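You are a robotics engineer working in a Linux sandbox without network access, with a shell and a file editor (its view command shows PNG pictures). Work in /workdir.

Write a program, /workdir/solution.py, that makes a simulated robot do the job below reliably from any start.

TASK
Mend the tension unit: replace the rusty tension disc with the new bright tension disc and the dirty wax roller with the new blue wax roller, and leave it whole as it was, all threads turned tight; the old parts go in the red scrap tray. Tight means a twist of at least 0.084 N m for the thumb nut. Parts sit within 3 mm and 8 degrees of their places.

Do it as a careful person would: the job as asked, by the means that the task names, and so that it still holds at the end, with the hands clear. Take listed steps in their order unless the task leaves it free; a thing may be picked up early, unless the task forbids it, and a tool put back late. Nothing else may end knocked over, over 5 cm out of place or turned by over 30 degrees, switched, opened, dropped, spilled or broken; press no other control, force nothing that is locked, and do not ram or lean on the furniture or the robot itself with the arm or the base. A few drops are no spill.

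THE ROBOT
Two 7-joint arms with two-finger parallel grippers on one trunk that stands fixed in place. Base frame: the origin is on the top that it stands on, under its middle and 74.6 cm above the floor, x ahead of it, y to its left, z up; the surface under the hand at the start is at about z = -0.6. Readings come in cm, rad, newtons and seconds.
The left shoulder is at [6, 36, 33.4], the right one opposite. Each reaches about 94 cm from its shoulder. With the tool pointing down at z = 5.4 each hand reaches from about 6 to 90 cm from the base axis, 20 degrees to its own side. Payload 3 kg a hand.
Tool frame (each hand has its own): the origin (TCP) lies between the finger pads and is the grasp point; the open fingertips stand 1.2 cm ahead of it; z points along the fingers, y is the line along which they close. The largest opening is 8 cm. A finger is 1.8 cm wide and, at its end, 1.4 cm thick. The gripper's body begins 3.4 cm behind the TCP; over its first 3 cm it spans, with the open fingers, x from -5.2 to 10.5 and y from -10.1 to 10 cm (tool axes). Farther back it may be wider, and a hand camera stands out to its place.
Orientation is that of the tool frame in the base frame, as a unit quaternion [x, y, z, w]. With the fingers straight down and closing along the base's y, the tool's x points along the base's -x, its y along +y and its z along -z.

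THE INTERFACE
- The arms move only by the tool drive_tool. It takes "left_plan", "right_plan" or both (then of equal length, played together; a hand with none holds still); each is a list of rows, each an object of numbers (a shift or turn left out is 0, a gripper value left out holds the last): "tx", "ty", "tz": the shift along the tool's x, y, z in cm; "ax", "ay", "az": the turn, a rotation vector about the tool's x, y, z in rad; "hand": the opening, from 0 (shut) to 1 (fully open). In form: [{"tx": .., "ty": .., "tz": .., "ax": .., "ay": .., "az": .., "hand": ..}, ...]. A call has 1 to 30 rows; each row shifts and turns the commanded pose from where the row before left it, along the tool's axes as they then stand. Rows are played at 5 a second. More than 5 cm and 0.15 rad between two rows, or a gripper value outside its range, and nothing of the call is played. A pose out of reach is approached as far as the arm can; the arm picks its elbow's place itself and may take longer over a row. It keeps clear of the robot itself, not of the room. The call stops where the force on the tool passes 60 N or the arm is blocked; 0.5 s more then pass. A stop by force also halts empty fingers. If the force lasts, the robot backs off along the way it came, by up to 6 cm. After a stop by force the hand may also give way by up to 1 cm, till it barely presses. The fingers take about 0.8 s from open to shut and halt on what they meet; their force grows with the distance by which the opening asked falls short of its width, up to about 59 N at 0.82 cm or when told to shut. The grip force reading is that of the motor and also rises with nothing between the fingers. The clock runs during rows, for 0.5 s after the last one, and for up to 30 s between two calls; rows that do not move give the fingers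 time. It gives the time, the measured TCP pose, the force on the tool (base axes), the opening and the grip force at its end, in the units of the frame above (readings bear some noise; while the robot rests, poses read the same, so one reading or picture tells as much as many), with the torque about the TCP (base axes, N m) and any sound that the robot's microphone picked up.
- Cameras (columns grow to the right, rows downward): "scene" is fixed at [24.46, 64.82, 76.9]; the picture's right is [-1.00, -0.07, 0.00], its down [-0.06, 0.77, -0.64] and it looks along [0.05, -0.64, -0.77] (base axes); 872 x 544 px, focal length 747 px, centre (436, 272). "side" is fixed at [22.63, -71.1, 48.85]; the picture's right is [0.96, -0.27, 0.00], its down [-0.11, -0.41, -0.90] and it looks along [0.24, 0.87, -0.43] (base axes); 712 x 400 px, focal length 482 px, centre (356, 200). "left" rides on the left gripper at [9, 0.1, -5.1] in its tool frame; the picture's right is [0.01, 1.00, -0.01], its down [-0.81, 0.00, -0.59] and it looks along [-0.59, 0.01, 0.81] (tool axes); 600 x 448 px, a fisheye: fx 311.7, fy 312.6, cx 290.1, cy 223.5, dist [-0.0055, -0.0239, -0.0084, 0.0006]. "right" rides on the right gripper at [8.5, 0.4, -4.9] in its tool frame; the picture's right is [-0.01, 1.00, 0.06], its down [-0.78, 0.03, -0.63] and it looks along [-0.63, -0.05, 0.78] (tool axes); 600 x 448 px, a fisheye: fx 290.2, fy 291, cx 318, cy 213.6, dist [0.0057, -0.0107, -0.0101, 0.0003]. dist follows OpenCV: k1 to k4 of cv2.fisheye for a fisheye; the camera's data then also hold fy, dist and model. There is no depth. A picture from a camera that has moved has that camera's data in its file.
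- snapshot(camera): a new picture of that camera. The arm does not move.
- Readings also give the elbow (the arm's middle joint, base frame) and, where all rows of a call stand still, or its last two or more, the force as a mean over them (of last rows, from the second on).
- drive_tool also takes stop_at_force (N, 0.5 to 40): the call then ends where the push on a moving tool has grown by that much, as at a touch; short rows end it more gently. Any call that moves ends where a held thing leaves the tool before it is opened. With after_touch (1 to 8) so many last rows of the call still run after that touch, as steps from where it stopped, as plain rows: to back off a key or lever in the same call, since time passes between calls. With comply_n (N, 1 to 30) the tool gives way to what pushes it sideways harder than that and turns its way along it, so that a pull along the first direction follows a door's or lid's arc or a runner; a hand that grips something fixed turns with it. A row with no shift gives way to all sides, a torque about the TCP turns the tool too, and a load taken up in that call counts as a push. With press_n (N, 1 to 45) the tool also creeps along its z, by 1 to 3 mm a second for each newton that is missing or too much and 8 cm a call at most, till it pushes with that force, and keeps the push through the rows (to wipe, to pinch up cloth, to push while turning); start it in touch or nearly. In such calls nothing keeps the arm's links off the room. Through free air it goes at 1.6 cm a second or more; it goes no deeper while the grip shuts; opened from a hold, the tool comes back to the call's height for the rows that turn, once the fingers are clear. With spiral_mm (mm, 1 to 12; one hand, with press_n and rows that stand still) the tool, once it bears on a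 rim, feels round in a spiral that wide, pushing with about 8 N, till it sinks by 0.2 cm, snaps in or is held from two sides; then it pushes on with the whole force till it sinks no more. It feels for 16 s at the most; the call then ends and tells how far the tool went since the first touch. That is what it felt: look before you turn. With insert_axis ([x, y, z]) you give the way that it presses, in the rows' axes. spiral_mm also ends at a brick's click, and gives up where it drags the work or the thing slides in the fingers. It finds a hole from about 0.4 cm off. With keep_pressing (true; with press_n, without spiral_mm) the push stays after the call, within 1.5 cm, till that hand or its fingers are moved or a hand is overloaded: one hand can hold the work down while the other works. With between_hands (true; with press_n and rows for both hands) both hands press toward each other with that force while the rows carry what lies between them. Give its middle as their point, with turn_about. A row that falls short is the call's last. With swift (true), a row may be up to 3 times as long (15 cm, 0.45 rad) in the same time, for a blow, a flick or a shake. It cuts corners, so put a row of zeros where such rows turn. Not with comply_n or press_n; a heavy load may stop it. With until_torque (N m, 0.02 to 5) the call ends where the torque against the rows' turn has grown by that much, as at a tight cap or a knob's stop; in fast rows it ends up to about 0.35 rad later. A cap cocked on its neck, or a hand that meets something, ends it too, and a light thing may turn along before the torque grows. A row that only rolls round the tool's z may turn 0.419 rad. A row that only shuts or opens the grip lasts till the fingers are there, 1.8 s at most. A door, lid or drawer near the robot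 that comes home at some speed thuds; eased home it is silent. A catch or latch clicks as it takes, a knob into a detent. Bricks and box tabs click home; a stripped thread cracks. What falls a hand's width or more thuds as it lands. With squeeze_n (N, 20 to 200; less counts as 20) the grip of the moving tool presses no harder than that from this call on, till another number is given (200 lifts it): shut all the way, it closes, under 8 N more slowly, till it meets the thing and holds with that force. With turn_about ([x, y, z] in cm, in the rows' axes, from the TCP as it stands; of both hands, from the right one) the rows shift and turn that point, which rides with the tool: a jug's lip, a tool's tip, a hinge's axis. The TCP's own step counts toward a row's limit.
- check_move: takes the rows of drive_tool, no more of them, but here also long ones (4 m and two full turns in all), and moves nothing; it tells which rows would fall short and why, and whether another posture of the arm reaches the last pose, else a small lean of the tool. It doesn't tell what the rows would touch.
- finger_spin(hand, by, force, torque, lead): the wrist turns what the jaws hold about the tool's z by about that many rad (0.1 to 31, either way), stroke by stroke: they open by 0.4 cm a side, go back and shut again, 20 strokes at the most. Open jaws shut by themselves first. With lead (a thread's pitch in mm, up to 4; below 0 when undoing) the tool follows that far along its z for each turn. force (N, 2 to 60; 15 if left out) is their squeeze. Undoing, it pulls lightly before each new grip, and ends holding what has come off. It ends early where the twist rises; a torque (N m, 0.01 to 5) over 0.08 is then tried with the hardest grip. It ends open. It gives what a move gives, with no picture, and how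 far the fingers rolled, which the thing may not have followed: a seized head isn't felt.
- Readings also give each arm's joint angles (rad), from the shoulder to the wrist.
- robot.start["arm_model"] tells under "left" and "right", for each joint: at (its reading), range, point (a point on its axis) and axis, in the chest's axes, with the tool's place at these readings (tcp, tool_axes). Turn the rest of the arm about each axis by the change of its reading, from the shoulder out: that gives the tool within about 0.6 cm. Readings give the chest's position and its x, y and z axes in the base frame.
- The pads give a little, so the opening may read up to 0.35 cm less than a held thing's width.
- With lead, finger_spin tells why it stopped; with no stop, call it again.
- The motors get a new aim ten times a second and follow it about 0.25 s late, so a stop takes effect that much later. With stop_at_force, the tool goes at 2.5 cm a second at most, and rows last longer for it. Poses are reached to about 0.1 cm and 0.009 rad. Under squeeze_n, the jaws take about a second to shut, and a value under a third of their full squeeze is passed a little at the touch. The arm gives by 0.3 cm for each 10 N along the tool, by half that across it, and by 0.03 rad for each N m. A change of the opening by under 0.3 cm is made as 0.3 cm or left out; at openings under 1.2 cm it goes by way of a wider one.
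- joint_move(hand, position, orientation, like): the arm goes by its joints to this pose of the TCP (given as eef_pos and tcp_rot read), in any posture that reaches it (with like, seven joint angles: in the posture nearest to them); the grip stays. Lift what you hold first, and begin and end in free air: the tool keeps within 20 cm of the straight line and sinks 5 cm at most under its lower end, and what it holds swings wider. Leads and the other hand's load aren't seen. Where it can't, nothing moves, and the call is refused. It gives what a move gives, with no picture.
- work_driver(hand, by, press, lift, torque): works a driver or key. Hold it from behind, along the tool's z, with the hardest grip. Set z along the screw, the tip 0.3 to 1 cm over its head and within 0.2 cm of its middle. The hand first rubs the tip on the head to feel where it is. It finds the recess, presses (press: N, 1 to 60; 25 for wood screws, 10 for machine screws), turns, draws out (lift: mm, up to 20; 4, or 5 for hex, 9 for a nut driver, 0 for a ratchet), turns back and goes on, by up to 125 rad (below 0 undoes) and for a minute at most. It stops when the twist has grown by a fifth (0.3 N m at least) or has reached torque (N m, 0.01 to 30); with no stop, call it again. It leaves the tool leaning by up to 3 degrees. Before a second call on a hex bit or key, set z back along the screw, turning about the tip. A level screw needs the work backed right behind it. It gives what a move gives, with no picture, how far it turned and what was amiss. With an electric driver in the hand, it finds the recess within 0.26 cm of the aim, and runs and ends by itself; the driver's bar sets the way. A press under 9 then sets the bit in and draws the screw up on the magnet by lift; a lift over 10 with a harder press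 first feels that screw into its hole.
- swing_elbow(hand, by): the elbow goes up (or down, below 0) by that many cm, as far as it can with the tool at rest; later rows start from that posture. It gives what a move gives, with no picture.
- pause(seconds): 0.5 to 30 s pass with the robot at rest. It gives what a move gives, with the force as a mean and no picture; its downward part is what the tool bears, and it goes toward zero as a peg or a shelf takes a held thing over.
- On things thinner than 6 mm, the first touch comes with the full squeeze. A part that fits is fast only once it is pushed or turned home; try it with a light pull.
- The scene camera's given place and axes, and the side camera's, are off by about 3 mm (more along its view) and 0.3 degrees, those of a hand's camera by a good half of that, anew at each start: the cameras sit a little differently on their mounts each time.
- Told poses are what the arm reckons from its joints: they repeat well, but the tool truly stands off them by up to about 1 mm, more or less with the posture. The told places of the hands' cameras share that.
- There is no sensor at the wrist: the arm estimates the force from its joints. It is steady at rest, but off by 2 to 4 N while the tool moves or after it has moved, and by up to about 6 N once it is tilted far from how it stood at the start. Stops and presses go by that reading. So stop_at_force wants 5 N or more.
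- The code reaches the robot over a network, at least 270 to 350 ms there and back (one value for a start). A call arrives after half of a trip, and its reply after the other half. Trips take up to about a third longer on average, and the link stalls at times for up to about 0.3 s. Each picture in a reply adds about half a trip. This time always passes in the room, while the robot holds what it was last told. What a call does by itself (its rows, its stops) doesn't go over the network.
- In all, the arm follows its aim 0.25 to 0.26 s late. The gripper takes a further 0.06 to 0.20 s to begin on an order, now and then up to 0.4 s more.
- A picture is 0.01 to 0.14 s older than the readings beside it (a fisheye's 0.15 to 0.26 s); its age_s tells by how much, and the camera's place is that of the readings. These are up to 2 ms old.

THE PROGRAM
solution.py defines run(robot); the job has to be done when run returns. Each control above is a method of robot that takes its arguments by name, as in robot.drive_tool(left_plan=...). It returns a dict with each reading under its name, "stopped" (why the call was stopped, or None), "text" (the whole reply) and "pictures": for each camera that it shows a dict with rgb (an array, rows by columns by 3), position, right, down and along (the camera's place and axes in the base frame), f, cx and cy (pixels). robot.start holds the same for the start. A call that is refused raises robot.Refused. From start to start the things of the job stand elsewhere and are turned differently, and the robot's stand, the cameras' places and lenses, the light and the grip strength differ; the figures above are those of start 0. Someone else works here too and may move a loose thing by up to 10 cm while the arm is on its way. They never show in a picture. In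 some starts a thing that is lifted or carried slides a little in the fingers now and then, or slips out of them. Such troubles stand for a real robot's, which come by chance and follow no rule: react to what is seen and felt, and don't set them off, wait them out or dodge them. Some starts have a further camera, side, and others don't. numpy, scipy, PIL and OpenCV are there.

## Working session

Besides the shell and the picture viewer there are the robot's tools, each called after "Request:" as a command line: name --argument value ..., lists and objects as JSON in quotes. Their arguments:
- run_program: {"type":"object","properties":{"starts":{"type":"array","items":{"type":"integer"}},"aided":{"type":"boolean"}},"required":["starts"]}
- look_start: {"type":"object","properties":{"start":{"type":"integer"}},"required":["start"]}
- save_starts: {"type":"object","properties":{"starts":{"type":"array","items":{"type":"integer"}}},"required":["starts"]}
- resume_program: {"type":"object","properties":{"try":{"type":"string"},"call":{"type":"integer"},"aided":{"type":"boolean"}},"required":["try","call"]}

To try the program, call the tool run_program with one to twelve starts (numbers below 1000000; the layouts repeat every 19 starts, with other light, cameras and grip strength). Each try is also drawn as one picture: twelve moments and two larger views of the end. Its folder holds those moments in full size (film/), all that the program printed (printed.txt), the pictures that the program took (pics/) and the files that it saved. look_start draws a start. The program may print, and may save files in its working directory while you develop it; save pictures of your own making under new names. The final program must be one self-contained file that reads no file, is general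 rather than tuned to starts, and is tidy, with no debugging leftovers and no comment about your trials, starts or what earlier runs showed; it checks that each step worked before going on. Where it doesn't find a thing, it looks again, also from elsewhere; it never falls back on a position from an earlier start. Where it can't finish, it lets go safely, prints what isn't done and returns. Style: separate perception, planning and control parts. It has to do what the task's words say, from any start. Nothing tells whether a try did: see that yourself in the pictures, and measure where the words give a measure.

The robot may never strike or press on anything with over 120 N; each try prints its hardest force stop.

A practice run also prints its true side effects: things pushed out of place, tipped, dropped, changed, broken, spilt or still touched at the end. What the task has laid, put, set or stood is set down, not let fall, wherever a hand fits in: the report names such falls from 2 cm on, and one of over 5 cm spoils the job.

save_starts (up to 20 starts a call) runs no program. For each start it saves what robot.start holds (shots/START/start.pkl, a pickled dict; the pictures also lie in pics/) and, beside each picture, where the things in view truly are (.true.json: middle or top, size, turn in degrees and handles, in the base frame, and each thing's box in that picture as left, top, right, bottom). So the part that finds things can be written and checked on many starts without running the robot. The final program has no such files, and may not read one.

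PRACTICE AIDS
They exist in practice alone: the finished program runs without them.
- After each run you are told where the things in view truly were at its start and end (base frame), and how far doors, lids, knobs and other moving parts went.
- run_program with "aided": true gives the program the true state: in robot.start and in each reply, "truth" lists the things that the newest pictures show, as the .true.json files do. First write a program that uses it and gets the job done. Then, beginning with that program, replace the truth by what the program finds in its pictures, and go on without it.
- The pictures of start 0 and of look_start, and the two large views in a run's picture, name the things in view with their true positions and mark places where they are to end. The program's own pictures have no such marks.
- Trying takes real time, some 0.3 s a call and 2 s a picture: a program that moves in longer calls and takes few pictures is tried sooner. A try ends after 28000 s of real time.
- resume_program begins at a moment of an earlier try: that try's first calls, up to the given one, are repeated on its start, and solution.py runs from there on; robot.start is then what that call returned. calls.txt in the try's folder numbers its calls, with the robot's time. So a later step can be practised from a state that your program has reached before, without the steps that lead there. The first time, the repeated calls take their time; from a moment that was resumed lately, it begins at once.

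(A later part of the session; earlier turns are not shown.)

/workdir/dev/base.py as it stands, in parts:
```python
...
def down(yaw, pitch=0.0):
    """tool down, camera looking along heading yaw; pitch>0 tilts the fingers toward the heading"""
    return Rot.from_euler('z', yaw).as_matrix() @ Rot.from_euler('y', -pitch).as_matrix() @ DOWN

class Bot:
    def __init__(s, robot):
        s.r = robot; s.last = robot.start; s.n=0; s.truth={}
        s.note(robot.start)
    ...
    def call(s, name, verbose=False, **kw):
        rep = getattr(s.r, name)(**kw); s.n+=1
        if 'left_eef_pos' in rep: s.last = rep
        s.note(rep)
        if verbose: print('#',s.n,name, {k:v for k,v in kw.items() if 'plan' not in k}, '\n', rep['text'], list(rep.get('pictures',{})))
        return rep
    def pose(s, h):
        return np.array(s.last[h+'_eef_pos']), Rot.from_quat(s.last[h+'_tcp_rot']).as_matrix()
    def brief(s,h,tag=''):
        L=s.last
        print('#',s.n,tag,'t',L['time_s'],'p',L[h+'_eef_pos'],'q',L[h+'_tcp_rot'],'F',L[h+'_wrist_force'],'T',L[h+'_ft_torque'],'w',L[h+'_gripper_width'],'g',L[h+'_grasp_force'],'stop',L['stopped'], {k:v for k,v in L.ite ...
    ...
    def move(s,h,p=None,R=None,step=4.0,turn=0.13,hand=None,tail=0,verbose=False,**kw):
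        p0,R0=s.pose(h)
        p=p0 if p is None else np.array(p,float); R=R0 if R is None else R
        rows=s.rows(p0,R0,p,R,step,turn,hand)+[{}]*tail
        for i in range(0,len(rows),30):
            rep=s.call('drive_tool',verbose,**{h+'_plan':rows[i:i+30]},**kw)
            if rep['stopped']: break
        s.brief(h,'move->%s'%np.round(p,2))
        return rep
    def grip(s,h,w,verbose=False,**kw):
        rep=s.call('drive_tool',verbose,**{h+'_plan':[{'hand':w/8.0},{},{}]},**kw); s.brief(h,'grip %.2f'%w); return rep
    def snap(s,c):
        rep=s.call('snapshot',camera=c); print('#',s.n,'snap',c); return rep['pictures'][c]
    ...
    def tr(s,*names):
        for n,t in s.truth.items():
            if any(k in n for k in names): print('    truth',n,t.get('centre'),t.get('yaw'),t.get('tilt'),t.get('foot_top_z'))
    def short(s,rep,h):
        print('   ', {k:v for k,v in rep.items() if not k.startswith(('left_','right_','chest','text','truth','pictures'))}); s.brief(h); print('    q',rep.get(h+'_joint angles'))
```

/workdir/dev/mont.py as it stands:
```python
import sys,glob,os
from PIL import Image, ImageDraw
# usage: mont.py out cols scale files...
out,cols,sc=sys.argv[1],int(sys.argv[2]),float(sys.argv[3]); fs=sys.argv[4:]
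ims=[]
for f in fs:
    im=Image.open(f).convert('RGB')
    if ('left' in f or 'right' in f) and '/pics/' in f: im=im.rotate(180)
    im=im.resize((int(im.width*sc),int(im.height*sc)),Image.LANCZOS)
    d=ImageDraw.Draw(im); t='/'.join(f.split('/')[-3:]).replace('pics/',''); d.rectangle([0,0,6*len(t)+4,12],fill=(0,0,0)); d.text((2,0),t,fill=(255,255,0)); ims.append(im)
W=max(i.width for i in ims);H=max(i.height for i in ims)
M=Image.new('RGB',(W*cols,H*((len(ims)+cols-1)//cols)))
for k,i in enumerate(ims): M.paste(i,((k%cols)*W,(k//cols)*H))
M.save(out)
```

```bash
cd /workdir; cat $(ls -d runs/* | tail -1)/printed.txt | sed 's/ T \[.*//'
```

```text
# 1 move->[ 45. -30.  33.] t 3.3 p [45.08, -30.05, 32.97] q [0.0, 1.0, 0.0, 0.0] F [1.7, 0.6, 1.2]
# 2 move->[35. 15. 25.] t 5.7 p [34.95, 15.03, 24.97] q [-0.001, 1.0, 0.001, 0.0] F [-0.1, -0.3, 0.1]
# 3 move->[33. 15. 14.] t 7.2 p [33.0, 14.94, 14.11] q [0.0, 1.0, 0.001, -0.001] F [0.3, -1.2, 0.5]
# 4 pause t 8.5 p [33.01, 14.96, 14.11] q [0.0, 1.0, 0.0, 0.0] F [0.3, -1.1, 0.6]
# 5 pause t 9.8 p [33.01, 14.96, 14.11] q [0.0, 1.0, 0.0, 0.0] F [0.3, -1.1, 0.7]
# 6 zero t 11.0 p [33.01, 14.96, 14.11] q [0.0, 1.0, 0.0, 0.0] F [0.2, -1.1, 0.6]
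# 7 zero t 12.0 p [33.01, 14.96, 14.11] q [0.0, 1.0, 0.0, 0.0] F [0.2, -1.1, 0.6]
# 8 zero t 13.0 p [33.01, 14.96, 14.11] q [0.0, 1.0, 0.0, 0.0] F [0.3, -1.2, 0.6]
# 9 x+.03 t 14.1 p [33.01, 14.96, 14.11] q [0.0, 1.0, 0.0, 0.0] F [0.3, -1.2, 0.6]
# 10 x+.03 t 15.1 p [33.11, 14.98, 14.1] q [0.0, 1.0, 0.0, -0.001] F [-0.4, 0.4, 0.6]
# 11 x+.03 t 16.1 p [33.11, 14.97, 14.11] q [0.0, 1.0, 0.0, 0.0] F [-0.4, 0.3, 0.7]
# 12 x+.03 t 17.2 p [33.11, 14.97, 14.11] q [0.0, 1.0, 0.0, 0.0] F [-0.4, 0.4, 0.6]
# 13 x+.03 t 18.3 p [33.21, 14.99, 14.09] q [0.0, 1.0, 0.0, -0.001] F [0.3, -0.2, -0.6]
# 14 x+.03 t 19.3 p [33.21, 14.99, 14.1] q [0.0, 1.0, 0.0, 0.0] F [0.4, -0.3, -0.5]
# 15 x-.03 t 20.4 p [33.21, 14.99, 14.09] q [0.0, 1.0, 0.0, 0.0] F [0.3, -0.2, -0.6]
# 16 x-.03 t 21.4 p [33.13, 14.99, 14.08] q [0.0, 1.0, 0.0, 0.0] F [1.1, -0.6, 0.9]
# 17 x-.03 t 22.5 p [33.15, 15.0, 14.07] q [0.0, 1.0, 0.0, 0.0] F [0.9, -0.6, 0.7]
# 18 x-.03 t 23.6 p [33.15, 15.0, 14.07] q [0.0, 1.0, 0.0, 0.0] F [1.0, -0.5, 0.8]
# 19 x-.03 t 24.6 p [33.05, 14.96, 14.08] q [0.0, 1.0, 0.0, 0.0] F [-0.1, -0.7, -0.6]
# 20 x-.03 t 25.7 p [33.05, 14.96, 14.08] q [0.0, 1.0, 0.0, 0.0] F [0.0, -0.7, -0.5]
# 21 y+.1 t 26.8 p [33.03, 15.08, 14.11] q [0.0, 1.0, 0.0, 0.0] F [0.0, 0.0, -0.5]
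# 22 y+.1 t 27.9 p [33.04, 15.19, 14.06] q [0.0, 1.0, 0.0, 0.0] F [-0.2, -0.1, -0.6]
# 23 y+.1 t 28.9 p [33.01, 15.28, 14.05] q [0.0, 1.0, 0.0, 0.0] F [-0.9, 0.5, -0.9]
# 24 y+.1 t 30.0 p [33.0, 15.36, 14.06] q [0.0, 1.0, 0.0, 0.0] F [-1.7, -0.3, 0.3]
# 25 y-.1 t 31.2 p [33.02, 15.25, 14.08] q [0.0, 1.0, 0.0, 0.0] F [-0.2, -0.2, -0.3]
# 26 y-.1 t 32.2 p [33.03, 15.17, 14.06] q [0.0, 1.0, 0.0, 0.0] F [-0.4, 1.0, 0.5]
# 27 y-.1 t 33.3 p [33.03, 15.06, 14.06] q [0.0, 1.0, 0.0, 0.0] F [-1.1, 0.3, -0.5]
# 28 y-.1 t 34.4 p [33.03, 14.98, 14.05] q [0.0, 1.0, 0.0, 0.0] F [0.9, 0.4, 1.2]
# 29 z-1 t 36.0 p [33.05, 14.96, 13.1] q [0.0, 1.0, 0.0, 0.0] F [-0.1, 0.3, 1.9]
# 30 z-1 t 37.6 p [33.06, 14.96, 12.08] q [0.0, 1.0, 0.0, -0.001] F [0.3, 0.1, 0.5]
# 31 z-1 t 39.4 p [33.07, 14.95, 11.09] q [0.0, 1.0, 0.0, -0.001] F [-0.2, 0.8, 0.9]
# 32 z-1 t 41.1 p [33.03, 14.97, 10.08] q [0.0, 1.0, 0.0, 0.0] F [-0.8, -0.3, 0.7]
# 33 z-1 t 42.7 p [33.01, 14.96, 9.06] q [0.0, 1.0, 0.0, 0.0] F [0.4, -0.1, 1.1]
# 34 z+1 t 43.7 p [33.02, 14.98, 10.12] q [0.0, 1.0, 0.0, 0.0] F [0.1, -0.5, -0.4]
# 35 z+1 t 44.8 p [32.98, 15.01, 11.08] q [0.0, 1.0, 0.0, -0.001] F [0.9, -0.3, 0.5]
# 36 z+1 t 45.8 p [33.02, 14.99, 12.08] q [0.0, 1.0, 0.0, 0.0] F [0.2, -0.8, 0.9]
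# 37 z+1 t 46.9 p [33.0, 15.01, 13.05] q [0.0, 1.0, 0.0, 0.0] F [1.1, -1.1, 0.6]
# 38 z+1 t 47.9 p [32.96, 14.96, 14.06] q [0.0, 1.0, 0.0, 0.0] F [-0.9, -2.1, -0.8]
# 39 z-.3 saf t 49.4 p [33.01, 14.96, 13.77] q [0.0, 1.0, 0.0, 0.0] F [-0.5, -0.9, 0.0]
# 40 z-.3 saf t 50.8 p [33.01, 14.97, 13.47] q [0.0, 1.0, 0.0, -0.001] F [-1.3, -1.6, -0.7]
# 41 z-.3 saf t 52.2 p [33.04, 14.97, 13.16] q [0.0, 1.0, 0.0, -0.001] F [-0.4, 0.3, -0.5]
# 42 z-.3 saf t 53.7 p [33.02, 14.96, 12.88] q [0.0, 1.0, 0.0, 0.0] F [-0.2, 0.4, -0.2]
# 43 z-.3 saf t 55.1 p [33.03, 14.95, 12.54] q [0.0, 1.0, 0.0, -0.001] F [-0.7, -0.7, 0.9]
# 44 roll t 56.9 p [33.06, 14.94, 12.55] q [0.721, 0.693, -0.001, -0.001] F [-0.5, -0.6, -0.1]
# 45 roll t 58.5 p [33.05, 14.98, 12.53] q [-0.003, 1.0, 0.0, 0.001] F [-0.8, -1.0, 0.3]
# 46 roll t 60.2 p [33.07, 14.95, 12.51] q [0.72, 0.694, -0.002, -0.001] F [-0.7, -0.4, -0.9]
# 47 roll t 61.8 p [33.05, 14.99, 12.58] q [-0.003, 1.0, -0.001, 0.002] F [0.1, 0.6, -0.2]
# 48 move->[35. 15. 25.] t 63.5 p [34.99, 15.04, 24.98] q [0.003, 1.0, -0.003, -0.002] F [-0.7, -0.7, 0.3]
# 49 move->[40. 40. 30.] t 65.7 p [40.03, 39.96, 30.1] q [0.002, 1.0, -0.001, -0.002] F [0.4, -0.1, -0.1]
# 50 move->[35. 15. 25.] t 69.7 p [34.83, 14.96, 25.22] q [0.0, 1.0, 0.0, 0.0] F [1.0, 1.9, 0.7]
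# 51 move->[33. 15. 14.] t 71.9 p [33.1, 14.96, 13.83] q [0.0, 1.0, 0.0, 0.0] F [1.1, 3.1, 1.7]
# 52 pause t 73.2 p [33.09, 14.97, 13.85] q [0.0, 1.0, 0.0, 0.0] F [1.1, 3.2, 1.7]
# 53 pause t 74.6 p [33.09, 14.97, 13.85] q [0.0, 1.0, 0.0, 0.0] F [1.1, 3.1, 1.7]
# 54 zero t 75.7 p [33.09, 14.97, 13.85] q [0.0, 1.0, 0.0, 0.0] F [1.1, 3.1, 1.6]
# 55 zero t 76.7 p [33.09, 14.97, 13.85] q [0.0, 1.0, 0.0, 0.0] F [1.2, 3.1, 1.8]
# 56 zero t 78.0 p [33.09, 14.97, 13.85] q [0.0, 1.0, 0.0, 0.0] F [1.1, 3.1, 1.7]
# 57 x+.03 t 79.1 p [33.09, 14.97, 13.85] q [0.0, 1.0, 0.0, 0.0] F [1.2, 3.1, 1.7]
# 58 x+.03 t 80.2 p [33.09, 14.97, 13.85] q [0.0, 1.0, 0.0, 0.0] F [1.1, 3.2, 1.7]
# 59 x+.03 t 81.3 p [33.09, 14.97, 13.85] q [0.0, 1.0, 0.0, 0.0] F [1.2, 3.1, 1.7]
# 60 x+.03 t 82.3 p [33.2, 14.99, 13.86] q [0.0, 1.0, 0.0, 0.0] F [1.1, 2.9, 1.6]
# 61 x+.03 t 83.5 p [33.19, 14.99, 13.86] q [0.0, 1.0, 0.0, 0.0] F [1.1, 2.9, 1.6]
# 62 x+.03 t 84.5 p [33.19, 14.99, 13.86] q [0.0, 1.0, 0.0, 0.0] F [1.2, 3.0, 1.6]
# 63 x-.03 t 85.7 p [33.19, 14.99, 13.86] q [0.0, 1.0, 0.0, 0.0] F [1.0, 3.1, 1.6]
# 64 x-.03 t 86.7 p [33.19, 14.99, 13.86] q [0.0, 1.0, 0.0, 0.0] F [1.2, 3.1, 1.6]
# 65 x-.03 t 87.7 p [33.19, 14.99, 13.86] q [0.0, 1.0, 0.0, 0.0] F [1.1, 3.0, 1.6]
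# 66 x-.03 t 88.9 p [33.08, 14.97, 13.82] q [0.0, 1.0, 0.0, 0.0] F [1.8, 3.0, 1.6]
# 67 x-.03 t 89.9 p [33.09, 14.97, 13.83] q [0.0, 1.0, 0.0, 0.0] F [1.7, 2.9, 1.5]
# 68 x-.03 t 91.0 p [33.09, 14.97, 13.83] q [0.0, 1.0, 0.0, 0.0] F [1.8, 2.9, 1.5]
# 69 y+.1 t 92.0 p [33.1, 15.07, 13.85] q [0.0, 1.0, 0.0, 0.0] F [1.6, 2.5, 1.3]
# 70 y+.1 t 93.0 p [33.07, 15.16, 13.84] q [0.0, 1.0, 0.0, 0.0] F [1.7, 2.5, 0.7]
# 71 y+.1 t 94.1 p [33.08, 15.26, 13.82] q [0.0, 1.0, 0.0, 0.0] F [1.4, 2.4, 0.9]
# 72 y+.1 t 95.1 p [33.06, 15.43, 13.87] q [0.0, 1.0, 0.0, 0.0] F [0.7, 1.7, 1.0]
# 73 y-.1 t 96.2 p [33.1, 15.34, 13.86] q [0.0, 1.0, 0.0, 0.0] F [0.5, 2.3, 1.2]
# 74 y-.1 t 97.2 p [33.11, 15.24, 13.88] q [0.0, 1.0, 0.0, 0.0] F [0.7, 2.2, 0.9]
# 75 y-.1 t 98.2 p [33.1, 15.11, 13.89] q [0.0, 1.0, 0.0, 0.0] F [0.2, 2.3, 0.8]
# 76 y-.1 t 99.2 p [33.01, 15.01, 13.88] q [0.0, 1.0, 0.0, 0.0] F [0.3, 2.1, 1.0]
# 77 z-1 t 100.9 p [33.03, 15.03, 12.9] q [0.0, 1.0, 0.001, 0.0] F [-0.5, 1.8, 1.0]
# 78 z-1 t 102.6 p [33.03, 15.0, 11.83] q [0.0, 1.0, 0.0, 0.0] F [0.7, 2.4, 1.6]
# 79 z-1 t 104.2 p [33.08, 15.01, 10.9] q [0.0, 1.0, 0.0, 0.0] F [1.0, 2.1, 1.2]
# 80 z-1 t 105.9 p [33.08, 15.02, 9.92] q [0.0, 1.0, 0.0, 0.0] F [1.1, 2.5, 1.8]
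# 81 z-1 t 107.5 p [33.07, 15.04, 8.88] q [0.0, 1.0, 0.0, 0.0] F [1.0, 2.4, 1.5]
# 82 z+1 t 108.5 p [33.06, 15.04, 9.91] q [0.0, 1.0, 0.0, 0.0] F [2.0, 2.0, 0.0]
# 83 z+1 t 109.6 p [33.04, 15.0, 10.82] q [0.0, 1.0, 0.001, 0.0] F [1.7, 1.4, -0.6]
# 84 z+1 t 110.9 p [33.04, 15.02, 11.88] q [0.0, 1.0, 0.0, 0.0] F [1.7, 1.2, 0.8]
# 85 z+1 t 111.9 p [33.04, 15.02, 12.88] q [0.0, 1.0, 0.001, 0.0] F [1.5, 1.3, -1.3]
# 86 z+1 t 112.9 p [33.02, 14.98, 13.83] q [0.0, 1.0, 0.0, 0.0] F [0.7, 0.6, -1.1]
# 87 z-.3 saf t 114.4 p [33.01, 15.01, 13.61] q [0.0, 1.0, 0.0, 0.0] F [0.8, 0.4, 0.1]
# 88 z-.3 saf t 115.9 p [33.03, 14.98, 13.26] q [0.0, 1.0, 0.0, 0.0] F [0.8, 0.7, 0.8]
# 89 z-.3 saf t 117.4 p [33.05, 15.02, 13.02] q [0.0, 1.0, 0.001, 0.0] F [0.8, 0.9, 1.1]
# 90 z-.3 saf t 118.9 p [33.06, 15.02, 12.69] q [0.0, 1.0, 0.0, 0.0] F [1.5, 0.9, 0.9]
# 91 z-.3 saf t 120.3 p [33.06, 14.98, 12.37] q [0.0, 1.0, 0.0, 0.0] F [1.4, 0.8, 1.2]
# 92 roll t 123.3 p [33.14, 14.99, 12.27] q [0.717, 0.697, 0.001, -0.002] F [2.5, 1.1, -0.3]
# 93 roll t 124.9 p [33.13, 15.03, 12.31] q [-0.002, 1.0, 0.0, -0.002] F [2.0, 2.3, 0.1]
# 94 roll t 126.5 p [33.07, 14.98, 12.34] q [0.719, 0.695, 0.001, -0.001] F [0.3, 2.3, 0.7]
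# 95 roll t 129.0 p [33.03, 14.96, 12.29] q [0.0, 1.0, 0.0, -0.002] F [1.5, 0.8, 0.2]
# 96 move->[35. 15. 25.] t 130.7 p [34.93, 14.95, 25.06] q [0.0, 1.0, 0.001, 0.002] F [0.6, 2.8, 0.5]
# 97 move->[ 40. -30.  30.] t 134.7 p [40.08, -29.92, 30.12] q [0.0, 1.0, 0.0, 0.002] F [1.2, 2.3, 0.4]
```

```bash
cd /workdir && python3 - <<'EOF'
s=open('dev/base.py').read()
s=s.replace("s.n=0; s.truth={}","s.n=0; s.truth={}; s.cmd={h:s.pose(h) for h in ('left','right')} if 'left_eef_pos' in s.last else {}")
s=s.replace("""        p0,R0=s.pose(h)
        p=p0""","""        p0,R0=s.cmd[h]
        p=p0""")
s=s.replace("""        s.brief(h,'move->%s'%np.round(p,2))""","""        s.cmd[h]=s.pose(h) if rep['stopped'] or 'press_n' in kw or 'comply_n' in kw else (p,R)
        s.brief(h,'move->%s'%np.round(p,2))""")
s+='''    def sync(s):
        s.call('pause',seconds=0.5); s.cmd={h:s.pose(h) for h in ('left','right')}
'''
open('dev/base.py','w').write(s)
EOF
cat dev/base.py > solution.py; cat >> solution.py <<'EOF'
def run(robot):
    b=Bot(robot); b.sync(); T=b.truth; h='left'
    nut=np.array([25.2,17.2,0]); cap=np.array([26.2,7.6,0]); Z=np.array([0,0,1.]); D=down(0.1)
    def put(xy,z,w):
        p=np.array([*xy,0.]); b.move(h,p+Z*b.cmd[h][0][2],D); b.move(h,p+Z*(z+1),D); b.snap(h)
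        b.move(h,p+Z*(z-0.4),D,step=0.15,stop_at_force=5); b.grip(h,w); b.snap(h); b.move(h,p+Z*5,D); b.snap(h); b.move(h,p+Z*12,D)
    put([38,15],0.65,4.5); b.tr('nut')
    b.move(h,nut+Z*12,D); b.move(h,nut+Z*8.5,D);b.snap(h); b.move(h,nut+Z*6.7,D,step=1); b.snap(h); b.grip(h,0,squeeze_n=25); b.snap(h)
    b.move(h,nut+Z*11,D,step=0.5,stop_at_force=10); b.snap(h); b.tr('weight')
    put([38,7],1.6,4.5); b.tr('weight')
    b.move(h,nut+Z*12,D,hand=0.75); b.move(h,nut+Z*8.5,D);b.snap(h); b.move(h,nut+Z*5.7,D,step=0.5,stop_at_force=6); b.snap(h); b.grip(h,0,squeeze_n=25); b.snap(h)
    b.move(h,nut+Z*11,D,step=0.5,stop_at_force=10); b.snap(h); b.tr('rusty','bed')
    put([29.5,-11],1.2,5.6); b.tr('rusty')
    b.move(h,cap+Z*12,D,hand=0.6); b.move(h,cap+Z*6.65,D,step=1); b.snap(h); b.grip(h,0,squeeze_n=60); b.snap(h)
    for k in range(10):
        rep=b.move(h,cap+Z*(6.65+0.2*(k+1)),D); b.short(rep,h)
    b.snap(h); b.tr('cap')
    b.move(h,cap+Z*11,D); b.snap(h)
    put([38,-1],0.65,4.5); b.tr('cap')
    b.move(h,cap+Z*12,D,hand=0.75); b.move(h,cap+Z*7.5,D);b.snap(h); b.move(h,cap+Z*4.9,D,step=0.5,stop_at_force=6); b.snap(h); b.grip(h,0,squeeze_n=25); b.snap(h)
    b.move(h,cap+Z*10,D,step=0.5,stop_at_force=20); b.snap(h); b.tr('dirty')
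    put([32,-17],1.1,5.6); b.tr('dirty')
    b.move(h,cap+Z*12,D,hand=1.0); b.snap(h); b.move(h,cap+Z*8,D); b.snap(h); b.move(h,cap+Z*5,D); b.snap(h); b.move(h,cap+Z*11,D)
    b.move(h,nut+Z*11,D); b.snap(h); b.move(h,nut+Z*8,D); b.snap(h); b.move(h,nut+Z*5.7,D); b.snap(h); b.move(h,nut+Z*5.7+[4,0.4,0],D); b.snap(h)
    b.move(h,nut+Z*11+[4,0.4,0],D); b.move(h,cap+Z*11+[4,0.4,0],D); b.move(h,cap+Z*5+[4,0.4,0],D); b.snap(h); b.move(h,cap+Z*7+[4,0.4,0],D);b.move(h,cap+Z*7+[8,0.8,0],D); b.snap(h)
    b.move(h,cap+Z*13+[8,0.8,0],D)
EOF
```

```text
(no output)
```

Request:
resume_program --try "003_start0" --call 27 --aided true

```text
start 0: the program ran to its end; ended at 408 s after 114 calls; force stops 0; side effects: none; picture: runs/005_start0/film.png
truly, at the start (base frame, cm): bed disc middle [25.2, 17.2, 4.0], turned -84.0 degrees; bright tension disc middle [30.7, 27.4, -0.1], turned 121.0 degrees; tension weight middle [25.2, 17.2, 5.5], turned -84.0 degrees; blue wax roller middle [19.0, 12.2, 0.2], turned -160.0 degrees; thumb nut middle [25.2, 17.2, 7.6], turned -84.0 degrees; retaining cap middle [26.2, 7.6, 6.2], turned -84.0 degrees; rusty tension disc middle [25.2, 17.2, 4.8], turned -84.0 degrees; dirty wax roller middle [26.2, 7.6, 4.4], turned -84.0 degrees; scrap top [30.8, -14.3, -0.2], turned -67.0 degrees; leaflet middle [57.1, 2.9, 12.0], turned -78.0 degrees
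truly, at the end (base frame, cm): bed disc middle [25.2, 17.2, 4.0], turned -84.0 degrees; bright tension disc middle [30.7, 27.4, -0.1], turned 121.0 degrees; tension weight middle [38.0, 7.0, 0.4], turned -84.0 degrees; blue wax roller middle [19.0, 12.2, 0.2], turned -160.0 degrees; thumb nut middle [38.1, 15.0, 0.0], turned 81.0 degrees; retaining cap middle [38.0, -1.0, 0.1], turned -84.0 degrees; rusty tension disc middle [29.5, -11.0, 0.3], turned -85.0 degrees; dirty wax roller middle [32.0, -17.5, 0.5], turned -85.0 degrees; scrap top [30.8, -14.3, -0.2], turned -68.0 degrees; leaflet middle [57.1, 2.9, 12.0], turned -78.0 degrees; red scrap tray middle [30.8, -14.3, 0.8], turned -68.0 degrees
 -0.001] F [1.2, 0.7, -1.2] T [-0.02, 0.1, 0.1] w 5.65 g 0.0 stop None {}
    truth dirty wax roller [32.0, -17.5, 0.5] -85.0 0 [-0.2, 1.3]
# 92 move->[26.2  7.6 12. ] t 386.2 p [26.25, 7.65, 11.95] q [-0.049, 0.999, -0.003, -0.001] F [1.5, -0.4, -0.4] T [0.11, 0.07, 0.07] w 8.0 g 0.1 stop None {}
# 93 snap left
# 94 move->[26.2  7.6  8. ] t 388.1 p [26.32, 7.59, 7.97] q [-0.05, 0.999, -0.001, -0.001] F [0.8, -1.3, -0.6] T [0.17, 0.01, 0.07] w 8.0 g 0.0 stop None {}
# 95 snap left
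# 96 move->[26.2  7.6  5. ] t 389.9 p [26.32, 7.61, 4.92] q [-0.05, 0.999, -0.001, -0.001] F [1.0, -0.1, -0.3] T [0.01, 0.04, 0.09] w 8.0 g 0.1 stop None {}
# 97 snap left
# 98 move->[26.2  7.6 11. ] t 392.0 p [26.31, 7.62, 10.95] q [-0.05, 0.999, -0.001, -0.001] F [0.7, -0.4, -1.7] T [0.01, 0.04, -0.09] w 8.0 g 0.0 stop None {}
# 99 move->[25.2 17.2 11. ] t 393.6 p [25.32, 17.2, 10.95] q [-0.049, 0.999, -0.003, -0.001] F [1.2, 0.2, 0.3] T [-0.04, -0.03, -0.06] w 8.0 g 0.1 stop None {}
# 100 snap left
# 101 move->[25.2 17.2  8. ] t 395.2 p [25.37, 17.23, 7.95] q [-0.049, 0.999, 0.0, -0.001] F [0.6, 0.0, -0.4] T [-0.06, 0.04, 0.02] w 8.0 g 0.0 stop None {}
# 102 snap left
# 103 move->[25.2 17.2  5.7] t 396.8 p [25.4, 17.27, 5.65] q [-0.049, 0.999, -0.001, -0.001] F [-0.3, -0.4, -0.1] T [-0.11, -0.13, -0.05] w 8.0 g 0.1 stop None {}
# 104 snap left
# 105 move->[29.2 17.6  5.7] t 398.5 p [29.37, 17.7, 5.6] q [-0.049, 0.999, 0.0, -0.002] F [0.6, 0.1, -0.5] T [-0.09, 0.08, -0.08] w 8.0 g 0.1 stop None {}
# 106 snap left
# 107 move->[29.2 17.6 11. ] t 400.3 p [29.31, 17.57, 10.96] q [-0.05, 0.999, -0.001, -0.001] F [-0.1, -1.6, -0.4] T [0.12, 0.03, 0.02] w 8.0 g 0.1 stop None {}
# 108 move->[30.2  8.  11. ] t 401.7 p [30.25, 8.01, 10.96] q [-0.05, 0.999, 0.001, -0.001] F [0.1, 0.0, 0.6] T [0.09, -0.03, 0.04] w 8.0 g 0.0 stop None {}
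# 109 move->[30.2  8.   5. ] t 403.0 p [30.27, 8.02, 5.0] q [-0.05, 0.999, -0.001, -0.001] F [0.6, -0.7, -0.6] T [0.1, -0.05, -0.05] w 8.0 g 0.0 stop None {}
# 110 snap left
# 111 move->[30.2  8.   7. ] t 404.6 p [30.26, 7.98, 6.99] q [-0.05, 0.999, -0.001, -0.001] F [1.3, -0.7, -0.7] T [0.06, 0.11, -0.04] w 8.0 g 0.0 stop None {}
# 112 move->[34.2  8.4  7. ] t 405.8 p [34.3, 8.37, 6.92] q [-0.049, 0.999, 0.0, -0.002] F [1.4, -0.9, -0.6] T [0.1, 0.02, -0.01] w 8.0 g 0.1 stop None {}
# 113 snap left
# 114 move->[34.2  8.4 13. ] t 407.6 p [34.29, 8.42, 12.94] q [-0.049, 0.999, -0.001, -0.001] F [-0.3, -0.3, 0.5] T [0.11, -0.08, 0.03] w 8.0 g 0.1 stop None {}
```

```bash
cd /workdir; R=$(ls -d runs/* | tail -1); cat $R/printed.txt | grep -v -e snap -e '^    q' | sed 's/ T \[[^]]*\]//; s/ q \[[^]]*\]//; s/ stop None {}//' | cut -c1-170; ls $R/pics/*left.png | wc -l
```

```text
# 2 move->[38.   15.   12.09] t 270.7 p [38.08, 15.01, 12.04] F [0.1, -0.3, -0.7] w 2.65 g 17.2
# 3 move->[38.   15.    1.65] t 272.2 p [38.07, 15.12, 1.57] F [1.7, 0.4, 0.9] w 2.65 g 17.5
# 5 move->[38.   15.    0.25] t 275.4 p [38.0, 15.1, 0.63] F [0.3, -0.3, 0.5] w 2.65 g 17.8 stop stopped in row 9 (left hand): the force on the tool changed by as much as
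# 6 grip 4.50 t 277.2 p [38.0, 15.1, 0.63] F [0.3, -0.3, 0.7] w 4.45 g 0.0
# 8 move->[38. 15.  5.] t 278.9 p [38.08, 14.97, 4.96] F [-1.4, -0.5, -0.7] w 4.45 g 0.0
# 10 move->[38. 15. 12.] t 280.7 p [37.96, 14.89, 11.98] F [1.1, -1.4, -0.2] w 4.45 g 0.2
    truth thumb nut [38.1, 15.0, 0.0] 81.0 0 [-0.6, 0.5]
# 11 move->[25.2 17.2 12. ] t 282.3 p [25.28, 17.2, 12.02] F [1.0, -0.5, -0.5] w 4.45 g 0.1
# 12 move->[25.2 17.2  8.5] t 283.3 p [25.21, 17.1, 8.53] F [0.3, -0.1, -0.2] w 4.45 g 0.0
# 14 move->[25.2 17.2  6.7] t 285.1 p [25.26, 17.14, 6.64] F [0.3, -0.3, -0.8] w 4.45 g 0.2
# 16 grip 0.00 t 288.2 p [25.24, 17.15, 6.63] F [0.0, -0.3, -0.9] w 2.65 g 23.2
# 18 move->[25.2 17.2 11. ] t 291.3 p [25.22, 17.13, 11.03] F [0.0, 0.4, -1.8] w 2.65 g 23.7
    truth tension weight [25.2, 17.1, 9.9] -84.0 0 [8.8, 10.9]
# 20 move->[38.  7. 11.] t 293.7 p [38.05, 6.98, 10.96] F [-0.4, -1.0, 0.4] w 2.65 g 23.2
# 21 move->[38.   7.   2.6] t 295.3 p [38.07, 6.97, 2.56] F [-0.9, -1.1, -1.5] w 2.65 g 22.7
# 23 move->[38.   7.   1.2] t 298.4 p [38.01, 6.99, 1.55] F [0.3, 0.2, -0.3] w 2.65 g 23.5 stop stopped in row 9 (left hand): the force on the tool changed by as much as 
# 24 grip 4.50 t 300.1 p [38.01, 6.99, 1.55] F [0.2, 0.3, -0.5] w 4.45 g 0.1
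# 26 move->[38.  7.  5.] t 301.7 p [38.02, 6.97, 4.99] F [-0.7, -0.5, -1.0] w 4.45 g 0.1
# 28 move->[38.  7. 12.] t 303.4 p [38.01, 7.02, 11.95] F [-0.3, -0.8, -1.0] w 4.45 g 0.0
    truth tension weight [38.0, 7.0, 0.4] -84.0 0 [-0.6, 1.4]
# 29 move->[25.2 17.2 12. ] t 305.4 p [25.26, 17.23, 12.02] F [0.6, -0.2, -1.2] w 6.05 g 0.0
# 30 move->[25.2 17.2  8.5] t 306.5 p [25.29, 17.2, 8.56] F [0.1, -1.1, 0.2] w 6.05 g 0.1
# 32 move->[25.2 17.2  5.7] t 309.0 p [25.26, 17.22, 5.64] F [0.3, 0.2, 0.4] w 6.05 g 0.1
# 34 grip 0.00 t 311.9 p [25.25, 17.21, 5.64] F [0.4, 0.2, 0.4] w 4.35 g 22.8
# 36 move->[25.2 17.2 11. ] t 315.4 p [25.22, 17.17, 10.98] F [0.2, -0.2, -1.9] w 4.35 g 22.4
    truth bed disc [25.2, 17.2, 4.0] -84.0 0 [3.6, 4.3]
    truth rusty tension disc [25.2, 17.1, 10.1] -84.0 0 [9.6, 10.6]
# 38 move->[ 29.5 -11.   11. ] t 318.4 p [29.59, -10.97, 10.95] F [-1.0, -0.9, -0.8] w 4.35 g 22.2
# 39 move->[ 29.5 -11.    2.2] t 319.9 p [29.49, -11.0, 2.23] F [-0.1, 0.3, 0.4] w 4.35 g 22.5
# 41 move->[ 29.5 -11.    0.8] t 323.3 p [29.54, -10.96, 1.1] F [0.2, 0.5, -1.1] w 4.35 g 21.9 stop stopped in row 10 (left hand): the force on the tool changed by as muc
# 42 grip 5.60 t 325.0 p [29.54, -10.97, 1.12] F [0.7, -0.8, 0.7] w 5.65 g 0.0
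# 44 move->[ 29.5 -11.    5. ] t 326.6 p [29.49, -10.99, 4.97] F [-0.2, -0.9, 0.6] w 5.65 g 0.1
# 46 move->[ 29.5 -11.   12. ] t 328.4 p [29.44, -11.02, 12.06] F [0.9, -0.6, 0.6] w 5.65 g 0.0
    truth rusty tension disc [29.4, -10.6, 0.3] -85.0 0 [-0.2, 0.7]
# 47 move->[26.2  7.6 12. ] t 330.2 p [26.16, 7.63, 12.0] F [-0.9, -1.1, -0.1] w 4.85 g 0.1
# 48 move->[26.2   7.6   6.65] t 332.3 p [26.17, 7.56, 6.65] F [0.1, -0.5, 0.0] w 4.85 g 0.1
# 50 grip 0.00 t 334.6 p [26.15, 7.59, 6.65] F [0.9, 0.5, 0.6] w 2.77 g 58.8
# 52 move->[26.2   7.6   6.85] t 336.2 p [26.16, 7.62, 6.84] F [-1.5, 0.8, -0.7] w 2.77 g 59.3
    {'stopped': None, 'time_s': 336.2, "left joints allow a turn about the tool's z of": [4.538, -1.92]}
# 52  t 336.2 p [26.16, 7.62, 6.84] F [-1.5, 0.8, -0.7] w 2.77 g 59.3
# 53 move->[26.2   7.6   7.05] t 337.3 p [26.12, 7.63, 7.03] F [-1.1, -0.4, 0.9] w 2.77 g 59.2
    {'stopped': None, 'time_s': 337.3, "left joints allow a turn about the tool's z of": [4.538, -1.92]}
# 53  t 337.3 p [26.12, 7.63, 7.03] F [-1.1, -0.4, 0.9] w 2.77 g 59.2
# 54 move->[26.2   7.6   7.25] t 338.3 p [26.13, 7.6, 7.22] F [-0.4, 1.0, 0.0] w 2.77 g 58.8
    {'stopped': None, 'time_s': 338.3, "left joints allow a turn about the tool's z of": [4.538, -1.92]}
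# 54  t 338.3 p [26.13, 7.6, 7.22] F [-0.4, 1.0, 0.0] w 2.77 g 58.8
# 55 move->[26.2   7.6   7.45] t 339.3 p [26.15, 7.61, 7.41] F [0.8, -0.5, -0.5] w 2.77 g 59.2
    {'stopped': None, 'time_s': 339.3, "left joints allow a turn about the tool's z of": [4.538, -1.92]}
# 55  t 339.3 p [26.15, 7.61, 7.41] F [0.8, -0.5, -0.5] w 2.77 g 59.2
# 56 move->[26.2   7.6   7.65] t 340.4 p [26.13, 7.61, 7.62] F [-0.6, -0.8, -1.0] w 2.77 g 59.1
    {'stopped': None, 'time_s': 340.4, "left joints allow a turn about the tool's z of": [4.538, -1.92]}
# 56  t 340.4 p [26.13, 7.61, 7.62] F [-0.6, -0.8, -1.0] w 2.77 g 59.1
# 57 move->[26.2   7.6   7.85] t 341.4 p [26.14, 7.63, 7.8] F [1.9, -0.2, -0.9] w 2.77 g 59.2
    {'stopped': None, 'time_s': 341.4, "left joints allow a turn about the tool's z of": [4.712, -1.92]}
# 57  t 341.4 p [26.14, 7.63, 7.8] F [1.9, -0.2, -0.9] w 2.77 g 59.2
# 58 move->[26.2   7.6   8.05] t 342.5 p [26.16, 7.61, 8.08] F [1.1, 0.5, 0.5] w 2.77 g 58.6
    {'stopped': None, 'time_s': 342.5, "left joints allow a turn about the tool's z of": [4.538, -1.92]}
# 58  t 342.5 p [26.16, 7.61, 8.08] F [1.1, 0.5, 0.5] w 2.77 g 58.6
# 59 move->[26.2   7.6   8.25] t 343.5 p [26.13, 7.59, 8.26] F [0.0, -0.5, -1.6] w 2.77 g 58.9
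    {'stopped': None, 'time_s': 343.5, "left joints allow a turn about the tool's z of": [4.538, -1.92]}
# 59  t 343.5 p [26.13, 7.59, 8.26] F [0.0, -0.5, -1.6] w 2.77 g 58.9
# 60 move->[26.2   7.6   8.45] t 344.6 p [26.12, 7.56, 8.45] F [0.8, -1.5, -0.1] w 2.77 g 59.5
    {'stopped': None, 'time_s': 344.6, "left joints allow a turn about the tool's z of": [4.538, -1.92]}
# 60  t 344.6 p [26.12, 7.56, 8.45] F [0.8, -1.5, -0.1] w 2.77 g 59.5
# 61 move->[26.2   7.6   8.65] t 345.6 p [26.13, 7.57, 8.66] F [-0.3, -0.1, -1.1] w 2.77 g 58.9
    {'stopped': None, 'time_s': 345.6, "left joints allow a turn about the tool's z of": [4.538, -1.92]}
# 61  t 345.6 p [26.13, 7.57, 8.66] F [-0.3, -0.1, -1.1] w 2.77 g 58.9
    truth retaining cap [26.2, 7.6, 8.2] -84.0 0 [7.5, 8.9]
# 63 move->[26.2  7.6 11. ] t 347.2 p [26.14, 7.6, 10.98] F [-0.1, -0.2, -1.7] w 2.77 g 58.7
# 65 move->[38. -1. 11.] t 349.3 p [37.94, -1.01, 11.03] F [-0.3, -0.2, -2.1] w 2.77 g 59.5
# 66 move->[38.   -1.    1.65] t 350.8 p [37.96, -1.0, 1.67] F [0.9, -0.6, 0.0] w 2.77 g 59.6
# 68 move->[38.   -1.    0.25] t 354.1 p [37.93, -1.01, 0.63] F [-1.0, -0.5, 1.5] w 2.77 g 59.4 stop stopped in row 10 (left hand): the force on the tool changed by as mu
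# 69 grip 4.50 t 355.8 p [37.92, -1.01, 0.63] F [-1.0, -1.0, 0.8] w 4.47 g 0.0
# 71 move->[38. -1.  5.] t 357.5 p [38.05, -0.95, 4.95] F [1.3, 0.3, 0.3] w 4.47 g 0.1
# 73 move->[38. -1. 12.] t 359.2 p [38.06, -0.96, 11.93] F [1.4, -0.5, -0.3] w 4.47 g 0.0
    truth retaining cap [38.0, -1.0, 0.1] -84.0 0 [-0.6, 0.7]
# 74 move->[26.2  7.6 12. ] t 360.9 p [26.26, 7.56, 11.96] F [1.0, -0.6, -1.0] w 5.97 g 0.0
# 75 move->[26.2  7.6  7.5] t 362.2 p [26.28, 7.59, 7.52] F [-0.4, -0.8, 0.1] w 5.97 g 0.1
# 77 move->[26.2  7.6  4.9] t 364.7 p [26.29, 7.59, 4.87] F [1.6, -0.4, 0.9] w 5.97 g 0.0
# 79 grip 0.00 t 367.7 p [26.27, 7.61, 4.87] F [1.4, -0.6, -0.2] w 4.15 g 21.4
# 81 move->[26.2  7.6 10. ] t 371.4 p [26.28, 7.54, 10.02] F [0.6, 0.5, -0.6] w 4.15 g 21.3
    truth dirty wax roller [26.2, 7.5, 9.5] -84.0 0 [8.8, 10.3]
# 83 move->[ 32. -17.  10.] t 374.3 p [31.98, -16.99, 9.92] F [0.5, 0.6, -0.2] w 4.15 g 21.6
# 84 move->[ 32.  -17.    2.1] t 375.6 p [31.97, -17.0, 2.04] F [1.0, -1.3, -0.8] w 4.15 g 21.0
# 86 move->[ 32.  -17.    0.7] t 378.8 p [31.96, -17.0, 1.0] F [0.3, -1.0, 0.7] w 4.15 g 21.0 stop stopped in row 9 (left hand): the force on the tool changed by as much 
# 87 grip 5.60 t 380.4 p [31.96, -17.0, 0.99] F [-0.2, -1.2, 0.4] w 5.65 g 0.0
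# 89 move->[ 32. -17.   5.] t 382.2 p [32.01, -17.05, 4.99] F [0.6, -1.1, -1.5] w 5.65 g 0.1
# 91 move->[ 32. -17.  12.] t 384.0 p [32.03, -16.93, 11.99] F [1.2, 0.7, -1.2] w 5.65 g 0.0
    truth dirty wax roller [32.0, -17.5, 0.5] -85.0 0 [-0.2, 1.3]
# 92 move->[26.2  7.6 12. ] t 386.2 p [26.25, 7.65, 11.95] F [1.5, -0.4, -0.4] w 8.0 g 0.1
# 94 move->[26.2  7.6  8. ] t 388.1 p [26.32, 7.59, 7.97] F [0.8, -1.3, -0.6] w 8.0 g 0.0
# 96 move->[26.2  7.6  5. ] t 389.9 p [26.32, 7.61, 4.92] F [1.0, -0.1, -0.3] w 8.0 g 0.1
# 98 move->[26.2  7.6 11. ] t 392.0 p [26.31, 7.62, 10.95] F [0.7, -0.4, -1.7] w 8.0 g 0.0
# 99 move->[25.2 17.2 11. ] t 393.6 p [25.32, 17.2, 10.95] F [1.2, 0.2, 0.3] w 8.0 g 0.1
# 101 move->[25.2 17.2  8. ] t 395.2 p [25.37, 17.23, 7.95] F [0.6, 0.0, -0.4] w 8.0 g 0.0
# 103 move->[25.2 17.2  5.7] t 396.8 p [25.4, 17.27, 5.65] F [-0.3, -0.4, -0.1] w 8.0 g 0.1
# 105 move->[29.2 17.6  5.7] t 398.5 p [29.37, 17.7, 5.6] F [0.6, 0.1, -0.5] w 8.0 g 0.1
# 107 move->[29.2 17.6 11. ] t 400.3 p [29.31, 17.57, 10.96] F [-0.1, -1.6, -0.4] w 8.0 g 0.1
# 108 move->[30.2  8.  11. ] t 401.7 p [30.25, 8.01, 10.96] F [0.1, 0.0, 0.6] w 8.0 g 0.0
# 109 move->[30.2  8.   5. ] t 403.0 p [30.27, 8.02, 5.0] F [0.6, -0.7, -0.6] w 8.0 g 0.0
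# 111 move->[30.2  8.   7. ] t 404.6 p [30.26, 7.98, 6.99] F [1.3, -0.7, -0.7] w 8.0 g 0.0
# 112 move->[34.2  8.4  7. ] t 405.8 p [34.3, 8.37, 6.92] F [1.4, -0.9, -0.6] w 8.0 g 0.1
# 114 move->[34.2  8.4 13. ] t 407.6 p [34.29, 8.42, 12.94] F [-0.3, -0.3, 0.5] w 8.0 g 0.1
40
```

```bash
cd /workdir && R=runs/005_start0; F=($(ls $R/pics/*left.png)); python3 dev/mont.py v/a.png 3 1.05 ${F[2]} ${F[6]} ${F[9]} ${F[12]} ${F[13]} ${F[15]} ${F[19]} ${F[24]} ${F[27]} ${F[29]} ${F[30]} ${F[31]};  python3 dev/mont.py v/b.png 2 1.6 ${F[33]} ${F[36]} ${F[37]} ${F[39]}
```

```text
(no output)
```

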